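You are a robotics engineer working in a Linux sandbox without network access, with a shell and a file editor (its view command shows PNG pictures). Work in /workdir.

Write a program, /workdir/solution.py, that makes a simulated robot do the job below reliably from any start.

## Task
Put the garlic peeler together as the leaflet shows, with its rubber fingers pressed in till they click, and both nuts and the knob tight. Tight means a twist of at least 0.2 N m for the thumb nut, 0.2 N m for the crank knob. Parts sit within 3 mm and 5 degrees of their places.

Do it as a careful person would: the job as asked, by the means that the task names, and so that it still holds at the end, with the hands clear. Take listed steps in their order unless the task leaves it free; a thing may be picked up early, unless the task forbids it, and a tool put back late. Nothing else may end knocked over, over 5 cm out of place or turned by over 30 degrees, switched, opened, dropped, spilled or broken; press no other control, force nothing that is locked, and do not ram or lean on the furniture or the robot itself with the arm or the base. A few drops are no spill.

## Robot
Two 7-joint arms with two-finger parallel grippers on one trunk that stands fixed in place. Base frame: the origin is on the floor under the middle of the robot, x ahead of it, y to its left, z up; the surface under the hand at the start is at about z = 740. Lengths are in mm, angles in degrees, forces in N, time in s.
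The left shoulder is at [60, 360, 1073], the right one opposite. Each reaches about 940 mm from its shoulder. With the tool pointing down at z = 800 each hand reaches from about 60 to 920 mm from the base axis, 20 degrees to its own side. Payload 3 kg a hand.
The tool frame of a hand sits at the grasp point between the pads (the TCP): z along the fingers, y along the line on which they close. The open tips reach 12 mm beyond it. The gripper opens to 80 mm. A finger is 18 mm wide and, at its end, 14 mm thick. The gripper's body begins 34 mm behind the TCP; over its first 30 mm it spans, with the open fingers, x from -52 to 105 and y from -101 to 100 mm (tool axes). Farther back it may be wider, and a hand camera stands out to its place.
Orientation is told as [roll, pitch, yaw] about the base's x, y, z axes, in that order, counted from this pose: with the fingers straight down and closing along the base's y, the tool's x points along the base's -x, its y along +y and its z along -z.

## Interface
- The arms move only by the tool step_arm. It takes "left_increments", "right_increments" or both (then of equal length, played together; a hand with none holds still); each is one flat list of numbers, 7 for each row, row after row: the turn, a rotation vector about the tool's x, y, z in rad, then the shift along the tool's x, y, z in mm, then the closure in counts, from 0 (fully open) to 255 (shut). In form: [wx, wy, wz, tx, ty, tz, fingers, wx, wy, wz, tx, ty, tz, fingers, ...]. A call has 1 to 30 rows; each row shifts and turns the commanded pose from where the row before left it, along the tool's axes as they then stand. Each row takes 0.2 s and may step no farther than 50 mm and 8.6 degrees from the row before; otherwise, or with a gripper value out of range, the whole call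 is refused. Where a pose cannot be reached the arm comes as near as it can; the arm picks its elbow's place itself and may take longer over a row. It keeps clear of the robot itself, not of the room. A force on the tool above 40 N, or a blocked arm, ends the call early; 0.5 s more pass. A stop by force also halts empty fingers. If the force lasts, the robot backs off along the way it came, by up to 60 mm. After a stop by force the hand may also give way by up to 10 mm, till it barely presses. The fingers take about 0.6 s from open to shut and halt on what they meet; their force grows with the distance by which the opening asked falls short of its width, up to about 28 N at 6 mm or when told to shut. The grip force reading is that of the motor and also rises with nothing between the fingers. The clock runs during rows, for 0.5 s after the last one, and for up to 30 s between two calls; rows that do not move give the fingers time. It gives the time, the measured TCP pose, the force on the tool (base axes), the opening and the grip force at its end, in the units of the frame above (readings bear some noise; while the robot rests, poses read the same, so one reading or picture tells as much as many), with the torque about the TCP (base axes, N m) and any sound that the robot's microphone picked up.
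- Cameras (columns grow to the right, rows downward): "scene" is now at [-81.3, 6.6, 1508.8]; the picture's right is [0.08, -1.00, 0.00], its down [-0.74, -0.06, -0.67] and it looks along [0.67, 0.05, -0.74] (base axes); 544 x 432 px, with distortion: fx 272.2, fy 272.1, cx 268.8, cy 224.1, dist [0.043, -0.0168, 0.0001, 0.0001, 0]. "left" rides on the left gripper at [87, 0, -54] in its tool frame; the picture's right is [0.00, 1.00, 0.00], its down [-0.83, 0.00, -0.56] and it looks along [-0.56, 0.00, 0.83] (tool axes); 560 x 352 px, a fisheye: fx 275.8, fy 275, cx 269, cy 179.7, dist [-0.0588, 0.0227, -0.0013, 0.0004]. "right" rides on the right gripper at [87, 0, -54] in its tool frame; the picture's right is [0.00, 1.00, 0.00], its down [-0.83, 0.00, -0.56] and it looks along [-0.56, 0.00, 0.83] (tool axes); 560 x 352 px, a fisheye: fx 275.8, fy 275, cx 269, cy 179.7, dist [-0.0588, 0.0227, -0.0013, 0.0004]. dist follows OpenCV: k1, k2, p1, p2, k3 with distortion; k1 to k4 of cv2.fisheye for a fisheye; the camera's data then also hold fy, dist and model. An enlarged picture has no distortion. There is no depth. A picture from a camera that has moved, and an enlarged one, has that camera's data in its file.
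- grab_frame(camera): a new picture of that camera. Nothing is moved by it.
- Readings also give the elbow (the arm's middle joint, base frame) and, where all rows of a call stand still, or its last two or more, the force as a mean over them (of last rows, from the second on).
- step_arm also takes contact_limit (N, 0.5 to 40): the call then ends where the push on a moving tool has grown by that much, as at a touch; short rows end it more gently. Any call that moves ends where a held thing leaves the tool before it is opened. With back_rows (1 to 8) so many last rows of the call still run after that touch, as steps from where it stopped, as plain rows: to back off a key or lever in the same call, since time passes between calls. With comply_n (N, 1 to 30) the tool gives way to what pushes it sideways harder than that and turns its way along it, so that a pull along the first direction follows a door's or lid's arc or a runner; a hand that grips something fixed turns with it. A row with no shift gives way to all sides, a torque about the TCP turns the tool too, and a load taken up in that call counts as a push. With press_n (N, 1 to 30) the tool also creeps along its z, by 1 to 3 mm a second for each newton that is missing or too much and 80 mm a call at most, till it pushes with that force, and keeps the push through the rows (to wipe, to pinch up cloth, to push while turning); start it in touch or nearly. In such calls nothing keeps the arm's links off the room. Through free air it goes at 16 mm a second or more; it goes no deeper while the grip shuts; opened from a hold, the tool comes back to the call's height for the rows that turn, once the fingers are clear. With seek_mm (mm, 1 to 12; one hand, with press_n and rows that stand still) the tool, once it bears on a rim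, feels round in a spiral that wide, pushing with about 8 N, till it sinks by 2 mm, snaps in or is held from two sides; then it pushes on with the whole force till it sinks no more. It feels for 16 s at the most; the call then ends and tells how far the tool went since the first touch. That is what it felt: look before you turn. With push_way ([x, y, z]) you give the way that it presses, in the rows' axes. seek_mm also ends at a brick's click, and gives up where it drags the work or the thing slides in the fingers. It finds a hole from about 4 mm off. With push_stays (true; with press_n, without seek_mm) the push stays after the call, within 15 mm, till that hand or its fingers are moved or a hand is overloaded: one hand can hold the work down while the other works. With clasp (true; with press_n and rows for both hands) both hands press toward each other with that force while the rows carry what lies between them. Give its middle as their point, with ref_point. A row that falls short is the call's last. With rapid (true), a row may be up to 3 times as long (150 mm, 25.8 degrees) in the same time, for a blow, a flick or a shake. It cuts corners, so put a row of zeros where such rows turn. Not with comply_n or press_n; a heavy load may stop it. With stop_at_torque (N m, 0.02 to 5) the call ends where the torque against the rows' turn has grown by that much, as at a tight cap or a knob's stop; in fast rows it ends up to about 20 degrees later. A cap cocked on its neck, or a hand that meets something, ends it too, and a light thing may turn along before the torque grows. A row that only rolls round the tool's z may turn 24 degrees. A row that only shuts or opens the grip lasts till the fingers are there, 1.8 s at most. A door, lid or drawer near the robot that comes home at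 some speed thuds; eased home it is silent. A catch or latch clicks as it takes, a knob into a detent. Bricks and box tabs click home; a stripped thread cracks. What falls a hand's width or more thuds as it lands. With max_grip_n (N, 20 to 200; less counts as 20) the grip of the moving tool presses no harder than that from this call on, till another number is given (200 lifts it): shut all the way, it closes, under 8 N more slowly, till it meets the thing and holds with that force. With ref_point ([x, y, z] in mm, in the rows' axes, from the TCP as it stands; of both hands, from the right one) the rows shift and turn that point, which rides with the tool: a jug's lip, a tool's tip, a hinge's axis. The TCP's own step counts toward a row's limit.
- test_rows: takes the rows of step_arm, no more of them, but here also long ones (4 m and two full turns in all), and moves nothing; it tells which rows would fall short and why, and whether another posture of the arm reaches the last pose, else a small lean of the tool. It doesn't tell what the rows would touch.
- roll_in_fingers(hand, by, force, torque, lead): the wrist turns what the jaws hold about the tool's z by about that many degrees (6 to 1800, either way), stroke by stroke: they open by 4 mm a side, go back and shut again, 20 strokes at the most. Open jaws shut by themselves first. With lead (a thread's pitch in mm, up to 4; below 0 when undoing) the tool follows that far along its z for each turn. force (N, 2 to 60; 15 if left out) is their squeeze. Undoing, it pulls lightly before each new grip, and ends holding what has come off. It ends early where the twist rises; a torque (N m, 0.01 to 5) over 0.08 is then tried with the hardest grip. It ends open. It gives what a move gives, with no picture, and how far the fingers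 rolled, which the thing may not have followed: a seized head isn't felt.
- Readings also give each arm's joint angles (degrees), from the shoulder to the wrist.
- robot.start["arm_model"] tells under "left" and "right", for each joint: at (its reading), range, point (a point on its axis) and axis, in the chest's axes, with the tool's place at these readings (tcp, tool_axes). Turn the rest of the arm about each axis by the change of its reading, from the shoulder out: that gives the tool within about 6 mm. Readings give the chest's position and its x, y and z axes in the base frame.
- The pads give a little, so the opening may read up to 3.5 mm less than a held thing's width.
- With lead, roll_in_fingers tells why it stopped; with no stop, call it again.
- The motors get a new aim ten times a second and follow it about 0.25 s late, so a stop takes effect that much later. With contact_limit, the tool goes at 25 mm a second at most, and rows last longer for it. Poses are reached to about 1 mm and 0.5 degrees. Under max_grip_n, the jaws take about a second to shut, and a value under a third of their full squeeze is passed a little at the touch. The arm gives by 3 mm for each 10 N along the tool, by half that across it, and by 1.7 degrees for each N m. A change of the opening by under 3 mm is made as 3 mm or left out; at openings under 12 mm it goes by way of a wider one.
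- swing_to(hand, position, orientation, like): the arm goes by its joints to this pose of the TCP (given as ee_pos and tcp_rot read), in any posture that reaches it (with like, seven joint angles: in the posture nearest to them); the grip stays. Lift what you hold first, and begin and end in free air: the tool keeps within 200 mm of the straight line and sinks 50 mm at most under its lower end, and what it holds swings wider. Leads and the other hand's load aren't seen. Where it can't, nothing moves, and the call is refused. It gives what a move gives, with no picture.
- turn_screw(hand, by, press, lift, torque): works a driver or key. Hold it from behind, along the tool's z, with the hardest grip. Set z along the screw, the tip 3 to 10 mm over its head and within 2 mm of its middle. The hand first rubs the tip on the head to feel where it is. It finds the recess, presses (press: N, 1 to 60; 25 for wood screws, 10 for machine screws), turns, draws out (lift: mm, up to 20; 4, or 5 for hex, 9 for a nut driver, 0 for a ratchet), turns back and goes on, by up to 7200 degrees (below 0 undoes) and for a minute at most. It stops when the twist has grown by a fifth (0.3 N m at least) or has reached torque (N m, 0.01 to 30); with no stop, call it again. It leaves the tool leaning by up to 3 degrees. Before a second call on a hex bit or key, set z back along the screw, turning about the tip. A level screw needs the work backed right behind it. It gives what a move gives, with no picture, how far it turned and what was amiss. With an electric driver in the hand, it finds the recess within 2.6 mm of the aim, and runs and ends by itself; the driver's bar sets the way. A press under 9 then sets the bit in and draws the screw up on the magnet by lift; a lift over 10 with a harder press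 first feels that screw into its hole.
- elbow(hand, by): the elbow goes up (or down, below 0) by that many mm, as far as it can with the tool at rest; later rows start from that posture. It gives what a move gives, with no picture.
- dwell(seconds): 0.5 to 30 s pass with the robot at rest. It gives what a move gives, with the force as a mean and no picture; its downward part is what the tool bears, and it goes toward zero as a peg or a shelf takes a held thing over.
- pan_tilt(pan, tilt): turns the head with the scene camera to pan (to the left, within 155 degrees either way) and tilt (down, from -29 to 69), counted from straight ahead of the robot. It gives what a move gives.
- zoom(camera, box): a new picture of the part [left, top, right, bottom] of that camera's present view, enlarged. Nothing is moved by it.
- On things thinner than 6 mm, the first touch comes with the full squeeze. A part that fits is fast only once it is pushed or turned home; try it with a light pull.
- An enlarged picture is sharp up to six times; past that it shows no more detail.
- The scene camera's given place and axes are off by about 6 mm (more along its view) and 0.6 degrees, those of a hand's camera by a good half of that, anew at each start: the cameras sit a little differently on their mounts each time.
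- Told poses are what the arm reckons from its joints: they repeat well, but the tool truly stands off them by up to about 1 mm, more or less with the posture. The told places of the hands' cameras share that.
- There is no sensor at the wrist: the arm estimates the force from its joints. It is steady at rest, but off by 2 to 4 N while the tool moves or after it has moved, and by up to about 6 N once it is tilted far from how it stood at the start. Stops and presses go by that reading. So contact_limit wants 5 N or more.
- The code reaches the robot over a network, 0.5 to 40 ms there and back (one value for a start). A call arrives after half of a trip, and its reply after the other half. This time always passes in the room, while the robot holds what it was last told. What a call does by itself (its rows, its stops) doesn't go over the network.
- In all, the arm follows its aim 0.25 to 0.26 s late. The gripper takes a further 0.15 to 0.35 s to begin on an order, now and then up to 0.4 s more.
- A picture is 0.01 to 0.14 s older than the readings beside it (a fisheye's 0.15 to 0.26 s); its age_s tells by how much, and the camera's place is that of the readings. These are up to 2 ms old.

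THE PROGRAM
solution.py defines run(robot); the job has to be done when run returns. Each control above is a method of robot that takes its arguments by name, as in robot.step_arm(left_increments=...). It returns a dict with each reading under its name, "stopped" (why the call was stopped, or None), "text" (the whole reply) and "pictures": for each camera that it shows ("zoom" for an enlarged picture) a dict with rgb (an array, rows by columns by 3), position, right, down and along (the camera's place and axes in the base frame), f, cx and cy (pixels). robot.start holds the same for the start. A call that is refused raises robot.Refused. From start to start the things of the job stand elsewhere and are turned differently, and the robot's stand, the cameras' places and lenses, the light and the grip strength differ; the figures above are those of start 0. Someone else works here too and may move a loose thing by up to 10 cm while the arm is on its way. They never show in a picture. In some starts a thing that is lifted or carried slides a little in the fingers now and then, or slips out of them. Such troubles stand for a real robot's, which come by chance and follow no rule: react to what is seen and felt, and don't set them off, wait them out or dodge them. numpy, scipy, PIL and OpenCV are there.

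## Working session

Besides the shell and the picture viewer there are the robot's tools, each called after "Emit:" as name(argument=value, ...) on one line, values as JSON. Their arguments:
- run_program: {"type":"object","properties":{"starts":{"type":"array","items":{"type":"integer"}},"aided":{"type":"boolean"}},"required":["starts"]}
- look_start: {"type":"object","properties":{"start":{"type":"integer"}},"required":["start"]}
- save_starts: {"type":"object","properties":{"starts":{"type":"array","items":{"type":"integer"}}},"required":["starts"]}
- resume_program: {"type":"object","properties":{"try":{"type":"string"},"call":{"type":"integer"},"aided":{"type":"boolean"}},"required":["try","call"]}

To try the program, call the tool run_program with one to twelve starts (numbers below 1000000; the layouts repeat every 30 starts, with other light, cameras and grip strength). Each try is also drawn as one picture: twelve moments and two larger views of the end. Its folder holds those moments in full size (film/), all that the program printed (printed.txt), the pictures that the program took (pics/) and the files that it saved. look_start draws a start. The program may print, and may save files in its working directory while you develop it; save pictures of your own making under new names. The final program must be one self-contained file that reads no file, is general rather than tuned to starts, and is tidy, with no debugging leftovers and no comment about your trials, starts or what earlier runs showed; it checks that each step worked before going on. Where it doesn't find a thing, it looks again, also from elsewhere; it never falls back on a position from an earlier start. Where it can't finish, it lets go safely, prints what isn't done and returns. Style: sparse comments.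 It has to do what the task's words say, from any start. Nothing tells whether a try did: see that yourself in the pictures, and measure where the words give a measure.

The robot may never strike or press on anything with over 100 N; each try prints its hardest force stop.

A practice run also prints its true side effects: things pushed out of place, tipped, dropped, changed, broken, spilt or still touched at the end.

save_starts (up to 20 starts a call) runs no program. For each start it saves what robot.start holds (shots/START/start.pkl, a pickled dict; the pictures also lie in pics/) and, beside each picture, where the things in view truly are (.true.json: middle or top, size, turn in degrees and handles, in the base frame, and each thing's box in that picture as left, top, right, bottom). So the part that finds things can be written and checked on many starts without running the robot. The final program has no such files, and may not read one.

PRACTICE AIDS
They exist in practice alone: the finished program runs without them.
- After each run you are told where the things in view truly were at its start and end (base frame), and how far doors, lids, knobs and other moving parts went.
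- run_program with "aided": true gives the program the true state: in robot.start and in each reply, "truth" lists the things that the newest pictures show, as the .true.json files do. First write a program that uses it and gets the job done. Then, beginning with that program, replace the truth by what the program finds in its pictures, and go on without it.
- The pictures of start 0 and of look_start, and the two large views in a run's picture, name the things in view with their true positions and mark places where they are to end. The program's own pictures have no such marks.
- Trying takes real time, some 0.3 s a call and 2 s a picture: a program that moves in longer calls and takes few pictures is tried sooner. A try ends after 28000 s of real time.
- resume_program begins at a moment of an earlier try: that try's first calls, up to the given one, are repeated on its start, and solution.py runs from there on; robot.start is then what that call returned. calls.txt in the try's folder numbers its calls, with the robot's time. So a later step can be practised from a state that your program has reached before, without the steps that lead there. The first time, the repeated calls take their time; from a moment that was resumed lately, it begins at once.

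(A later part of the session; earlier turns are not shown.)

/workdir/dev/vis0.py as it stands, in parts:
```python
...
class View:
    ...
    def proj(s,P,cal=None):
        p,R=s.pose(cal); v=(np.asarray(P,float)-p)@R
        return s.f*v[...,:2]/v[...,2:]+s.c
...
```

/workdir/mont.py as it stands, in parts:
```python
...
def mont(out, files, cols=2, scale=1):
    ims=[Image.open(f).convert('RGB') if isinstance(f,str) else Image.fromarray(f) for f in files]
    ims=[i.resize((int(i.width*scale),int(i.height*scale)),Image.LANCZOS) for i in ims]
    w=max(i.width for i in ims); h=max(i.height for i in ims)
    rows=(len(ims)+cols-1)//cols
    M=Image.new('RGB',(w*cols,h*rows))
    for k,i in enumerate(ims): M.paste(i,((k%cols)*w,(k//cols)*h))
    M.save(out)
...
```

Emit:
run_program(starts=[0,2,3,6,7,8,13,14,15,16,17,18])

```text
start 0: the program ran to its end; ended at 11 s after 11 calls; force stops 0; side effects: none; picture: runs/007_start0/film.png
truly, at the start (base frame, mm): peeler base middle [712.0, 97.0, 798.0], turned -83.0 degrees; skin pan middle [811.0, 340.0, 751.0], turned -99.0 degrees; peeler rotor middle [472.0, 275.0, 757.0], turned -104.0 degrees; drive shaft middle [490.0, -247.0, 790.0], turned -90.0 degrees; peeling drum middle [667.0, -199.0, 776.0], turned -91.0 degrees; bearing bar middle [579.0, 18.0, 757.0], turned -83.0 degrees; brass bush middle [433.0, 160.0, 749.0], turned 70.0 degrees; peeler crank middle [467.0, 447.0, 764.0], turned -112.0 degrees; rubber finger middle [439.0, -323.0, 747.0], turned 146.0 degrees; rubber finger middle [436.0, -175.0, 747.0], turned -114.0 degrees; rubber finger middle [417.0, -119.0, 747.0], turned -59.0 degrees; rubber finger middle [430.0, 75.0, 747.0], turned 100.0 degrees; rubber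 finger middle [468.0, -51.0, 747.0], turned -46.0 degrees; rubber finger middle [559.0, -151.0, 747.0], turned -143.0 degrees; thumb nut middle [413.0, -39.0, 748.0], turned 113.0 degrees; thumb nut middle [709.0, -78.0, 748.0], turned 127.0 degrees
truly, at the end (base frame, mm): peeler base middle [712.0, 97.0, 798.0], turned -83.0 degrees; skin pan middle [811.0, 340.0, 751.0], turned -99.0 degrees; peeler rotor middle [472.0, 275.0, 757.0], turned -104.0 degrees; drive shaft middle [490.0, -247.0, 790.0], turned -90.0 degrees; peeling drum middle [667.0, -199.0, 776.0], turned -91.0 degrees; bearing bar middle [579.0, 18.0, 757.0], turned -83.0 degrees; brass bush middle [433.0, 160.0, 749.0], turned 70.0 degrees; peeler crank middle [467.0, 447.0, 764.0], turned -112.0 degrees; rubber finger middle [439.0, -323.0, 747.0], turned 146.0 degrees; rubber finger middle [436.0, -175.0, 747.0], turned -114.0 degrees; rubber finger middle [417.0, -119.0, 747.0], turned -59.0 degrees; rubber finger middle [430.0, 75.0, 747.0], turned 100.0 degrees; rubber finger middle [468.0, -51.0, 747.0], turned -46.0 degrees; rubber finger middle [559.0, -151.0, 747.0], turned -143.0 degrees; thumb nut middle [413.0, -39.0, 748.0], turned 113.0 degrees; thumb nut middle [709.0, -78.0, 748.0], turned 127.0 degrees

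start 2: the program ran to its end; ended at 10 s after 11 calls; force stops 0; side effects: none; picture: runs/007_start2/film.png
truly, at the start (base frame, mm): peeler base middle [698.0, 56.0, 798.0], turned 96.0 degrees; skin pan middle [689.0, 339.0, 751.0], turned 68.0 degrees; peeler rotor middle [495.0, 260.0, 757.0], turned -90.0 degrees; drive shaft middle [484.0, -220.0, 790.0], turned -92.0 degrees; peeling drum middle [673.0, -175.0, 776.0], turned -90.0 degrees; bearing bar middle [562.0, 65.0, 757.0], turned -92.0 degrees; brass bush middle [465.0, 12.0, 749.0], turned -16.0 degrees; peeler crank middle [483.0, 433.0, 764.0], turned 157.0 degrees; rubber finger middle [402.0, -267.0, 747.0], turned -14.0 degrees; rubber finger middle [463.0, 76.0, 747.0], turned 136.0 degrees; rubber finger middle [579.0, -226.0, 747.0], turned 78.0 degrees; rubber finger middle [452.0, -300.0, 747.0], turned -144.0 degrees; rubber finger middle [397.0, 110.0, 747.0], turned -161.0 degrees; rubber finger middle [684.0, -283.0, 747.0], turned -69.0 degrees; thumb nut middle [412.0, -204.0, 748.0], turned -80.0 degrees; thumb nut middle [408.0, 158.0, 748.0], turned -38.0 degrees
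truly, at the end (base frame, mm): peeler base middle [698.0, 56.0, 798.0], turned 96.0 degrees; skin pan middle [689.0, 339.0, 751.0], turned 68.0 degrees; peeler rotor middle [495.0, 260.0, 757.0], turned -90.0 degrees; drive shaft middle [484.0, -220.0, 790.0], turned -92.0 degrees; peeling drum middle [673.0, -175.0, 776.0], turned -90.0 degrees; bearing bar middle [562.0, 65.0, 757.0], turned -92.0 degrees; brass bush middle [465.0, 12.0, 749.0], turned -16.0 degrees; peeler crank middle [483.0, 433.0, 764.0], turned 157.0 degrees; rubber finger middle [402.0, -267.0, 747.0], turned -14.0 degrees; rubber finger middle [463.0, 76.0, 747.0], turned 136.0 degrees; rubber finger middle [579.0, -226.0, 747.0], turned 78.0 degrees; rubber finger middle [452.0, -300.0, 747.0], turned -144.0 degrees; rubber finger middle [397.0, 110.0, 747.0], turned -161.0 degrees; rubber finger middle [684.0, -283.0, 747.0], turned -69.0 degrees; thumb nut middle [412.0, -204.0, 748.0], turned -80.0 degrees; thumb nut middle [408.0, 158.0, 748.0], turned -38.0 degrees

start 3: the program ran to its end; ended at 11 s after 11 calls; force stops 0; side effects: none; picture: runs/007_start3/film.png
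truly, at the start (base frame, mm): peeler base middle [604.0, 160.0, 798.0], turned -108.0 degrees; skin pan middle [570.0, 385.0, 751.0], turned -90.0 degrees; peeler rotor middle [404.0, 390.0, 757.0], turned -81.0 degrees; drive shaft middle [390.0, -147.0, 790.0], turned -90.0 degrees; peeling drum middle [613.0, -144.0, 776.0], turned -143.0 degrees; bearing bar middle [446.0, 160.0, 757.0], turned -84.0 degrees; brass bush middle [301.0, 320.0, 749.0], turned 124.0 degrees; peeler crank middle [654.0, 526.0, 764.0], turned 7.0 degrees; rubber finger middle [476.0, -69.0, 747.0], turned -59.0 degrees; rubber finger middle [323.0, -86.0, 747.0], turned -61.0 degrees; rubber finger middle [673.0, 0.0, 747.0], turned -92.0 degrees; rubber finger middle [366.0, 200.0, 747.0], turned -44.0 degrees; rubber finger middle [477.0, -138.0, 747.0], turned -30.0 degrees; rubber finger middle [306.0, 39.0, 747.0], turned 105.0 degrees; thumb nut middle [302.0, 219.0, 748.0], turned 142.0 degrees; thumb nut middle [371.0, 259.0, 748.0], turned 110.0 degrees
truly, at the end (base frame, mm): peeler base middle [604.0, 160.0, 798.0], turned -108.0 degrees; skin pan middle [570.0, 385.0, 751.0], turned -90.0 degrees; peeler rotor middle [404.0, 390.0, 757.0], turned -81.0 degrees; drive shaft middle [390.0, -147.0, 790.0], turned -90.0 degrees; peeling drum middle [613.0, -144.0, 776.0], turned -143.0 degrees; bearing bar middle [446.0, 160.0, 757.0], turned -84.0 degrees; brass bush middle [301.0, 320.0, 749.0], turned 124.0 degrees; peeler crank middle [654.0, 526.0, 764.0], turned 7.0 degrees; rubber finger middle [476.0, -69.0, 747.0], turned -59.0 degrees; rubber finger middle [323.0, -86.0, 747.0], turned -61.0 degrees; rubber finger middle [673.0, 0.0, 747.0], turned -92.0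 degrees; rubber finger middle [366.0, 200.0, 747.0], turned -44.0 degrees; rubber finger middle [477.0, -138.0, 747.0], turned -30.0 degrees; rubber finger middle [306.0, 39.0, 747.0], turned 105.0 degrees; thumb nut middle [302.0, 219.0, 748.0], turned 142.0 degrees; thumb nut middle [371.0, 259.0, 748.0], turned 110.0 degrees

start 6: the program ran to its end; ended at 9 s after 11 calls; force stops 0; side effects: none; picture: runs/007_start6/film.png
truly, at the start (base frame, mm): peeler base middle [693.0, 66.0, 798.0], turned -104.0 degrees; skin pan middle [723.0, 332.0, 751.0], turned -97.0 degrees; peeler rotor middle [505.0, 267.0, 757.0], turned 169.0 degrees; drive shaft middle [490.0, -247.0, 790.0], turned -90.0 degrees; peeling drum middle [712.0, -164.0, 776.0], turned -72.0 degrees; bearing bar middle [563.0, 50.0, 757.0], turned -90.0 degrees; brass bush middle [478.0, -52.0, 749.0], turned -159.0 degrees; peeler crank middle [608.0, 501.0, 764.0], turned -139.0 degrees; rubber finger middle [541.0, -272.0, 747.0], turned -132.0 degrees; rubber finger middle [412.0, -188.0, 747.0], turned 139.0 degrees; rubber finger middle [596.0, -321.0, 747.0], turned 89.0 degrees; rubber finger middle [648.0, -292.0, 747.0], turned 96.0 degrees; rubber finger middle [423.0, -39.0, 747.0], turned -105.0 degrees; rubber finger middle [558.0, -174.0, 747.0], turned 74.0 degrees; thumb nut middle [497.0, 2.0, 748.0], turned 60.0 degrees; thumb nut middle [500.0, 105.0, 748.0], turned -175.0 degrees
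truly, at the end (base frame, mm): peeler base middle [693.0, 66.0, 798.0], turned -104.0 degrees; skin pan middle [723.0, 332.0, 751.0], turned -97.0 degrees; peeler rotor middle [505.0, 267.0, 757.0], turned 169.0 degrees; drive shaft middle [490.0, -247.0, 790.0], turned -90.0 degrees; peeling drum middle [712.0, -164.0, 776.0], turned -72.0 degrees; bearing bar middle [563.0, 50.0, 757.0], turned -90.0 degrees; brass bush middle [478.0, -52.0, 749.0], turned -159.0 degrees; peeler crank middle [608.0, 501.0, 764.0], turned -139.0 degrees; rubber finger middle [541.0, -272.0, 747.0], turned -132.0 degrees; rubber finger middle [412.0, -188.0, 747.0], turned 139.0 degrees; rubber finger middle [596.0, -321.0, 747.0], turned 89.0 degrees; rubber finger middle [648.0, -292.0, 747.0], turned 96.0 degrees; rubber finger middle [423.0, -39.0, 747.0], turned -105.0 degrees; rubber finger middle [558.0, -174.0, 747.0], turned 74.0 degrees; thumb nut middle [497.0, 2.0, 748.0], turned 60.0 degrees; thumb nut middle [500.0, 105.0, 748.0], turned -175.0 degrees

start 7: the program ran to its end; ended at 9 s after 11 calls; force stops 0; side effects: none; picture: runs/007_start7/film.png
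truly, at the start (base frame, mm): peeler base middle [660.0, -21.0, 798.0], turned -86.0 degrees; skin pan middle [621.0, 234.0, 751.0], turned -105.0 degrees; peeler rotor middle [442.0, 226.0, 757.0], turned 9.0 degrees; drive shaft middle [490.0, -320.0, 790.0], turned -76.0 degrees; peeling drum middle [620.0, -235.0, 776.0], turned -90.0 degrees; bearing bar middle [520.0, -12.0, 757.0], turned -75.0 degrees; brass bush middle [432.0, -123.0, 749.0], turned 117.0 degrees; peeler crank middle [426.0, 378.0, 764.0], turned -177.0 degrees; rubber finger middle [636.0, -333.0, 747.0], turned -173.0 degrees; rubber finger middle [364.0, -228.0, 747.0], turned -21.0 degrees; rubber finger middle [359.0, 50.0, 747.0], turned 116.0 degrees; rubber finger middle [350.0, -141.0, 747.0], turned 26.0 degrees; rubber finger middle [512.0, -201.0, 747.0], turned -69.0 degrees; rubber finger middle [513.0, -364.0, 747.0], turned -19.0 degrees; thumb nut middle [430.0, 68.0, 748.0], turned -132.0 degrees; thumb nut middle [409.0, -61.0, 748.0], turned -8.0 degrees
truly, at the end (base frame, mm): peeler base middle [660.0, -21.0, 798.0], turned -86.0 degrees; skin pan middle [621.0, 234.0, 751.0], turned -105.0 degrees; peeler rotor middle [442.0, 226.0, 757.0], turned 9.0 degrees; drive shaft middle [490.0, -320.0, 790.0], turned -76.0 degrees; peeling drum middle [620.0, -235.0, 776.0], turned -90.0 degrees; bearing bar middle [520.0, -12.0, 757.0], turned -75.0 degrees; brass bush middle [432.0, -123.0, 749.0], turned 117.0 degrees; peeler crank middle [426.0, 378.0, 764.0], turned -177.0 degrees; rubber finger middle [636.0, -333.0, 747.0], turned -173.0 degrees; rubber finger middle [364.0, -228.0, 747.0], turned -21.0 degrees; rubber finger middle [359.0, 50.0, 747.0],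 turned 116.0 degrees; rubber finger middle [350.0, -141.0, 747.0], turned 26.0 degrees; rubber finger middle [512.0, -201.0, 747.0], turned -69.0 degrees; rubber finger middle [513.0, -364.0, 747.0], turned -19.0 degrees; thumb nut middle [430.0, 68.0, 748.0], turned -132.0 degrees; thumb nut middle [409.0, -61.0, 748.0], turned -8.0 degrees

start 8: the program ran to its end; ended at 10 s after 11 calls; force stops 0; side effects: none; picture: runs/007_start8/film.png
truly, at the start (base frame, mm): peeler base middle [711.0, 95.0, 798.0], turned -92.0 degrees; skin pan middle [714.0, 388.0, 751.0], turned 154.0 degrees; peeler rotor middle [474.0, 347.0, 757.0], turned 12.0 degrees; drive shaft middle [500.0, -189.0, 790.0], turned -88.0 degrees; peeling drum middle [682.0, -166.0, 776.0], turned -88.0 degrees; bearing bar middle [576.0, 94.0, 757.0], turned -92.0 degrees; brass bush middle [418.0, 210.0, 749.0], turned 46.0 degrees; peeler crank middle [465.0, 471.0, 764.0], turned -175.0 degrees; rubber finger middle [616.0, 253.0, 747.0], turned -167.0 degrees; rubber finger middle [500.0, 18.0, 747.0], turned 145.0 degrees; rubber finger middle [443.0, -121.0, 747.0], turned -112.0 degrees; rubber finger middle [556.0, -150.0, 747.0], turned -40.0 degrees; rubber finger middle [389.0, -78.0, 747.0], turned 134.0 degrees; rubber finger middle [416.0, -29.0, 747.0], turned -105.0 degrees; thumb nut middle [485.0, 166.0, 748.0], turned 169.0 degrees; thumb nut middle [429.0, 34.0, 748.0], turned 126.0 degrees
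truly, at the end (base frame, mm): peeler base middle [711.0, 95.0, 798.0], turned -92.0 degrees; skin pan middle [714.0, 388.0, 751.0], turned 154.0 degrees; peeler rotor middle [474.0, 347.0, 757.0], turned 12.0 degrees; drive shaft middle [500.0, -189.0, 790.0], turned -88.0 degrees; peeling drum middle [682.0, -166.0, 776.0], turned -88.0 degrees; bearing bar middle [576.0, 94.0, 757.0], turned -92.0 degrees; brass bush middle [418.0, 210.0, 749.0], turned 46.0 degrees; peeler crank middle [465.0, 471.0, 764.0], turned -175.0 degrees; rubber finger middle [616.0, 253.0, 747.0], turned -167.0 degrees; rubber finger middle [500.0, 18.0, 747.0], turned 145.0 degrees; rubber finger middle [443.0, -121.0, 747.0], turned -112.0 degrees; rubber finger middle [556.0, -150.0, 747.0], turned -40.0 degrees; rubber finger middle [389.0, -78.0, 747.0], turned 134.0 degrees; rubber finger middle [416.0, -29.0, 747.0], turned -105.0 degrees; thumb nut middle [485.0, 166.0, 748.0], turned 169.0 degrees; thumb nut middle [429.0, 34.0, 748.0], turned 126.0 degrees

start 13: the program ran to its end; ended at 11 s after 11 calls; force stops 0; side effects: none; picture: runs/007_start13/film.png
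truly, at the start (base frame, mm): peeler base middle [577.0, 38.0, 798.0], turned -93.0 degrees; skin pan middle [548.0, 337.0, 751.0], turned -84.0 degrees; peeler rotor middle [342.0, 298.0, 757.0], turned -82.0 degrees; drive shaft middle [382.0, -241.0, 790.0], turned -86.0 degrees; peeling drum middle [552.0, -179.0, 776.0], turned 91.0 degrees; bearing bar middle [389.0, 57.0, 757.0], turned -92.0 degrees; brass bush middle [320.0, 89.0, 749.0], turned 11.0 degrees; peeler crank middle [412.0, 469.0, 764.0], turned 19.0 degrees; rubber finger middle [276.0, 24.0, 747.0], turned 120.0 degrees; rubber finger middle [275.0, -94.0, 747.0], turned 153.0 degrees; rubber finger middle [266.0, -279.0, 747.0], turned 167.0 degrees; rubber finger middle [241.0, -29.0, 747.0], turned 107.0 degrees; rubber finger middle [371.0, -321.0, 747.0], turned -46.0 degrees; rubber finger middle [282.0, -59.0, 747.0], turned 167.0 degrees; thumb nut middle [591.0, 220.0, 748.0], turned 100.0 degrees; thumb nut middle [294.0, 158.0, 748.0], turned -175.0 degrees
truly, at the end (base frame, mm): peeler base middle [577.0, 38.0, 798.0], turned -93.0 degrees; skin pan middle [548.0, 337.0, 751.0], turned -84.0 degrees; peeler rotor middle [342.0, 298.0, 757.0], turned -82.0 degrees; drive shaft middle [382.0, -241.0, 790.0], turned -86.0 degrees; peeling drum middle [552.0, -179.0, 776.0], turned 91.0 degrees; bearing bar middle [389.0, 57.0, 757.0], turned -92.0 degrees; brass bush middle [320.0, 89.0, 749.0], turned 11.0 degrees; peeler crank middle [412.0, 469.0, 764.0], turned 19.0 degrees; rubber finger middle [276.0, 24.0, 747.0], turned 120.0 degrees; rubber finger middle [275.0, -94.0, 747.0], turned 153.0 degrees; rubber finger middle [266.0, -279.0, 747.0], turned 167.0 degrees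; rubber finger middle [241.0, -29.0, 747.0], turned 107.0 degrees; rubber finger middle [371.0, -321.0, 747.0], turned -46.0 degrees; rubber finger middle [282.0, -59.0, 747.0], turned 167.0 degrees; thumb nut middle [591.0, 220.0, 748.0], turned 100.0 degrees; thumb nut middle [294.0, 158.0, 748.0], turned -175.0 degrees

start 14: the program ran to its end; ended at 10 s after 11 calls; force stops 0; side effects: none; picture: runs/007_start14/film.png
truly, at the start (base frame, mm): peeler base middle [684.0, -71.0, 798.0], turned -85.0 degrees; skin pan middle [750.0, 175.0, 751.0], turned 60.0 degrees; peeler rotor middle [526.0, 172.0, 757.0], turned -87.0 degrees; drive shaft middle [526.0, -384.0, 790.0], turned -88.0 degrees; peeling drum middle [671.0, -287.0, 776.0], turned -97.0 degrees; bearing bar middle [556.0, -51.0, 757.0], turned -94.0 degrees; brass bush middle [423.0, 269.0, 749.0], turned -50.0 degrees; peeler crank middle [583.0, 370.0, 764.0], turned -66.0 degrees; rubber finger middle [419.0, -323.0, 747.0], turned 148.0 degrees; rubber finger middle [467.0, -161.0, 747.0], turned 3.0 degrees; rubber finger middle [642.0, -401.0, 747.0], turned -93.0 degrees; rubber finger middle [490.0, -1.0, 747.0], turned 69.0 degrees; rubber finger middle [505.0, -151.0, 747.0], turned 89.0 degrees; rubber finger middle [394.0, -215.0, 747.0], turned -40.0 degrees; thumb nut middle [427.0, -273.0, 748.0], turned -84.0 degrees; thumb nut middle [414.0, -135.0, 748.0], turned -178.0 degrees
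truly, at the end (base frame, mm): peeler base middle [684.0, -71.0, 798.0], turned -85.0 degrees; skin pan middle [750.0, 175.0, 751.0], turned 60.0 degrees; peeler rotor middle [526.0, 172.0, 757.0], turned -87.0 degrees; drive shaft middle [526.0, -384.0, 790.0], turned -88.0 degrees; peeling drum middle [671.0, -287.0, 776.0], turned -97.0 degrees; bearing bar middle [556.0, -51.0, 757.0], turned -94.0 degrees; brass bush middle [423.0, 269.0, 749.0], turned -50.0 degrees; peeler crank middle [583.0, 370.0, 764.0], turned -66.0 degrees; rubber finger middle [419.0, -323.0, 747.0], turned 148.0 degrees; rubber finger middle [467.0, -161.0, 747.0], turned 3.0 degrees; rubber finger middle [642.0, -401.0, 747.0], turned -93.0 degrees; rubber finger middle [490.0, -1.0, 747.0], turned 69.0 degrees; rubber finger middle [505.0, -151.0, 747.0], turned 89.0 degrees; rubber finger middle [394.0, -215.0, 747.0], turned -40.0 degrees; thumb nut middle [427.0, -273.0, 748.0], turned -84.0 degrees; thumb nut middle [414.0, -135.0, 748.0], turned -178.0 degrees

start 15: the program ran to its end; ended at 9 s after 11 calls; force stops 0; side effects: none; picture: runs/007_start15/film.png
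truly, at the start (base frame, mm): peeler base middle [707.0, 45.0, 798.0], turned -79.0 degrees; skin pan middle [721.0, 377.0, 751.0], turned -123.0 degrees; peeler rotor middle [507.0, 308.0, 757.0], turned 97.0 degrees; drive shaft middle [496.0, -187.0, 790.0], turned -89.0 degrees; peeling drum middle [650.0, -238.0, 776.0], turned 87.0 degrees; bearing bar middle [579.0, 89.0, 757.0], turned -93.0 degrees; brass bush middle [504.0, 202.0, 749.0], turned -34.0 degrees; peeler crank middle [544.0, 531.0, 764.0], turned 50.0 degrees; rubber finger middle [621.0, -129.0, 747.0], turned 57.0 degrees; rubber finger middle [473.0, 126.0, 747.0], turned -4.0 degrees; rubber finger middle [403.0, -245.0, 747.0], turned 1.0 degrees; rubber finger middle [450.0, 3.0, 747.0], turned 18.0 degrees; rubber finger middle [401.0, -54.0, 747.0], turned -98.0 degrees; rubber finger middle [501.0, -269.0, 747.0], turned 103.0 degrees; thumb nut middle [664.0, 212.0, 748.0], turned -5.0 degrees; thumb nut middle [580.0, -70.0, 748.0], turned -50.0 degrees
truly, at the end (base frame, mm): peeler base middle [707.0, 45.0, 798.0], turned -79.0 degrees; skin pan middle [721.0, 377.0, 751.0], turned -123.0 degrees; peeler rotor middle [507.0, 308.0, 757.0], turned 97.0 degrees; drive shaft middle [496.0, -187.0, 790.0], turned -89.0 degrees; peeling drum middle [650.0, -238.0, 776.0], turned 87.0 degrees; bearing bar middle [579.0, 89.0, 757.0], turned -93.0 degrees; brass bush middle [504.0, 202.0, 749.0], turned -34.0 degrees; peeler crank middle [544.0, 531.0, 764.0], turned 50.0 degrees; rubber finger middle [621.0, -129.0, 747.0], turned 57.0 degrees; rubber finger middle [473.0, 126.0, 747.0], turned -4.0 degrees; rubber finger middle [403.0, -245.0, 747.0], turned 1.0 degrees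; rubber finger middle [450.0, 3.0, 747.0], turned 18.0 degrees; rubber finger middle [401.0, -54.0, 747.0], turned -98.0 degrees; rubber finger middle [501.0, -269.0, 747.0], turned 103.0 degrees; thumb nut middle [664.0, 212.0, 748.0], turned -5.0 degrees; thumb nut middle [580.0, -70.0, 748.0], turned -50.0 degrees

start 16: the program ran to its end; ended at 11 s after 11 calls; force stops 0; side effects: none; picture: runs/007_start16/film.png
truly, at the start (base frame, mm): peeler base middle [574.0, 154.0, 798.0], turned -93.0 degrees; skin pan middle [636.0, 426.0, 751.0], turned 10.0 degrees; peeler rotor middle [448.0, 406.0, 757.0], turned -80.0 degrees; drive shaft middle [405.0, -137.0, 790.0], turned -87.0 degrees; peeling drum middle [548.0, -161.0, 776.0], turned -94.0 degrees; bearing bar middle [463.0, 150.0, 757.0], turned -90.0 degrees; brass bush middle [401.0, 294.0, 749.0], turned 80.0 degrees; peeler crank middle [360.0, 578.0, 764.0], turned 14.0 degrees; rubber finger middle [315.0, -111.0, 747.0], turned -102.0 degrees; rubber finger middle [537.0, 4.0, 747.0], turned 79.0 degrees; rubber finger middle [310.0, 105.0, 747.0], turned -138.0 degrees; rubber finger middle [669.0, -98.0, 747.0], turned -121.0 degrees; rubber finger middle [611.0, -9.0, 747.0], turned 82.0 degrees; rubber finger middle [321.0, -43.0, 747.0], turned 36.0 degrees; thumb nut middle [387.0, 239.0, 748.0], turned -16.0 degrees; thumb nut middle [403.0, 96.0, 748.0], turned -39.0 degrees
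truly, at the end (base frame, mm): peeler base middle [574.0, 154.0, 798.0], turned -93.0 degrees; skin pan middle [636.0, 426.0, 751.0], turned 10.0 degrees; peeler rotor middle [448.0, 406.0, 757.0], turned -80.0 degrees; drive shaft middle [405.0, -137.0, 790.0], turned -87.0 degrees; peeling drum middle [548.0, -161.0, 776.0], turned -94.0 degrees; bearing bar middle [463.0, 150.0, 757.0], turned -90.0 degrees; brass bush middle [401.0, 294.0, 749.0], turned 80.0 degrees; peeler crank middle [360.0, 578.0, 764.0], turned 14.0 degrees; rubber finger middle [315.0, -111.0, 747.0], turned -102.0 degrees; rubber finger middle [537.0, 4.0, 747.0], turned 79.0 degrees; rubber finger middle [310.0, 105.0, 747.0], turned -138.0 degrees; rubber finger middle [669.0, -98.0, 747.0], turned -121.0 degrees; rubber finger middle [611.0, -9.0, 747.0], turned 82.0 degrees; rubber finger middle [321.0, -43.0, 747.0], turned 36.0 degrees; thumb nut middle [387.0, 239.0, 748.0], turned -16.0 degrees; thumb nut middle [403.0, 96.0, 748.0], turned -39.0 degrees

start 17: the program ran to its end; ended at 10 s after 11 calls; force stops 0; side effects: none; picture: runs/007_start17/film.png
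truly, at the start (base frame, mm): peeler base middle [620.0, 162.0, 798.0], turned -88.0 degrees; skin pan middle [655.0, 450.0, 751.0], turned 100.0 degrees; peeler rotor middle [475.0, 367.0, 757.0], turned -178.0 degrees; drive shaft middle [440.0, -147.0, 790.0], turned -90.0 degrees; peeling drum middle [650.0, -159.0, 776.0], turned -86.0 degrees; bearing bar middle [513.0, 150.0, 757.0], turned -90.0 degrees; brass bush middle [366.0, 71.0, 749.0], turned 16.0 degrees; peeler crank middle [441.0, 493.0, 764.0], turned 122.0 degrees; rubber finger middle [348.0, 161.0, 747.0], turned 167.0 degrees; rubber finger middle [468.0, 231.0, 747.0], turned -62.0 degrees; rubber finger middle [520.0, -65.0, 747.0], turned -25.0 degrees; rubber finger middle [496.0, -111.0, 747.0], turned 66.0 degrees; rubber finger middle [471.0, 71.0, 747.0], turned -144.0 degrees; rubber finger middle [722.0, 35.0, 747.0], turned 61.0 degrees; thumb nut middle [397.0, 266.0, 748.0], turned -86.0 degrees; thumb nut middle [369.0, -102.0, 748.0], turned 92.0 degrees
truly, at the end (base frame, mm): peeler base middle [620.0, 162.0, 798.0], turned -88.0 degrees; skin pan middle [655.0, 450.0, 751.0], turned 100.0 degrees; peeler rotor middle [475.0, 367.0, 757.0], turned -178.0 degrees; drive shaft middle [440.0, -147.0, 790.0], turned -90.0 degrees; peeling drum middle [650.0, -159.0, 776.0], turned -86.0 degrees; bearing bar middle [513.0, 150.0, 757.0], turned -90.0 degrees; brass bush middle [366.0, 71.0, 749.0], turned 16.0 degrees; peeler crank middle [441.0, 493.0, 764.0], turned 122.0 degrees; rubber finger middle [348.0, 161.0, 747.0], turned 167.0 degrees; rubber finger middle [468.0, 231.0, 747.0], turned -62.0 degrees; rubber finger middle [520.0, -65.0, 747.0], turned -25.0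 degrees; rubber finger middle [496.0, -111.0, 747.0], turned 66.0 degrees; rubber finger middle [471.0, 71.0, 747.0], turned -144.0 degrees; rubber finger middle [722.0, 35.0, 747.0], turned 61.0 degrees; thumb nut middle [397.0, 266.0, 748.0], turned -86.0 degrees; thumb nut middle [369.0, -102.0, 748.0], turned 92.0 degrees

start 18: the program ran to its end; ended at 10 s after 11 calls; force stops 0; side effects: none; picture: runs/007_start18/film.png
truly, at the start (base frame, mm): peeler base middle [660.0, -100.0, 798.0], turned -104.0 degrees; skin pan middle [680.0, 150.0, 751.0], turned 95.0 degrees; peeler rotor middle [444.0, 137.0, 757.0], turned 177.0 degrees; drive shaft middle [440.0, -397.0, 790.0], turned -90.0 degrees; peeling drum middle [670.0, -372.0, 776.0], turned 68.0 degrees; bearing bar middle [501.0, -65.0, 757.0], turned -100.0 degrees; brass bush middle [456.0, 329.0, 749.0], turned 12.0 degrees; peeler crank middle [649.0, 313.0, 764.0], turned 85.0 degrees; rubber finger middle [533.0, -253.0, 747.0], turned 84.0 degrees; rubber finger middle [558.0, -392.0, 747.0], turned -147.0 degrees; rubber finger middle [372.0, -169.0, 747.0], turned -179.0 degrees; rubber finger middle [509.0, -288.0, 747.0], turned 65.0 degrees; rubber finger middle [409.0, -188.0, 747.0], turned 30.0 degrees; rubber finger middle [398.0, -479.0, 747.0], turned -78.0 degrees; thumb nut middle [348.0, -272.0, 748.0], turned 9.0 degrees; thumb nut middle [408.0, -30.0, 748.0], turned -137.0 degrees
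truly, at the end (base frame, mm): peeler base middle [660.0, -100.0, 798.0], turned -104.0 degrees; skin pan middle [680.0, 150.0, 751.0], turned 95.0 degrees; peeler rotor middle [444.0, 137.0, 757.0], turned 177.0 degrees; drive shaft middle [440.0, -397.0, 790.0], turned -90.0 degrees; peeling drum middle [670.0, -372.0, 776.0], turned 68.0 degrees; bearing bar middle [501.0, -65.0, 757.0], turned -100.0 degrees; brass bush middle [456.0, 329.0, 749.0], turned 12.0 degrees; peeler crank middle [649.0, 313.0, 764.0], turned 85.0 degrees; rubber finger middle [533.0, -253.0, 747.0], turned 84.0 degrees; rubber finger middle [558.0, -392.0, 747.0], turned -147.0 degrees; rubber finger middle [372.0, -169.0, 747.0], turned -179.0 degrees; rubber finger middle [509.0, -288.0, 747.0], turned 65.0 degrees; rubber finger middle [409.0, -188.0, 747.0], turned 30.0 degrees; rubber finger middle [398.0, -479.0, 747.0], turned -78.0 degrees; thumb nut middle [348.0, -272.0, 748.0], turned 9.0 degrees; thumb nut middle [408.0, -30.0, 748.0], turned -137.0 degrees
```

```bash
cd /workdir; ls runs
```

```text
002_start0
003_start0
004_start0
005_start0
006_start0
007_start0
007_start13
007_start14
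007_start15
007_start16
007_start17
007_start18
007_start2
007_start3
007_start6
007_start7
007_start8
```

```bash
cd /workdir; cat > /tmp/a.py <<'E'
import sys; sys.path[:0]=['/workdir','/workdir/dev']
from vis0 import *; from mont import mont
ims=[]
def mosaic(V,z=747):
    X,Y=np.meshgrid(np.arange(1000,180,-1.),np.arange(740,-660,-1.),indexing='ij')
    out=np.zeros(X.shape+(3,),np.uint8)
    for v in V:
        uv=v.proj(np.stack([X,Y,0*X+z],-1)).astype(np.float32); H,W=v.rgb.shape[:2]
        ok=(uv[...,0]>1)&(uv[...,1]>1)&(uv[...,0]<W-2)&(uv[...,1]<H-2)
        out[ok]=cv2.remap(v.rgb,uv[...,0],uv[...,1],cv2.INTER_LINEAR)[ok]
    return out
if __name__=='__main__':
  for s in (2,8,14,16,17,18):
    P=pickle.load(open(f'runs/007_start{s}/pics.pkl','rb'))
    ims.append(mosaic([View(p) for p in P[1:]]))
  mont('v/a.png',ims,2,.6)
E
python3 /tmp/a.py
```

```text
(no output)
```

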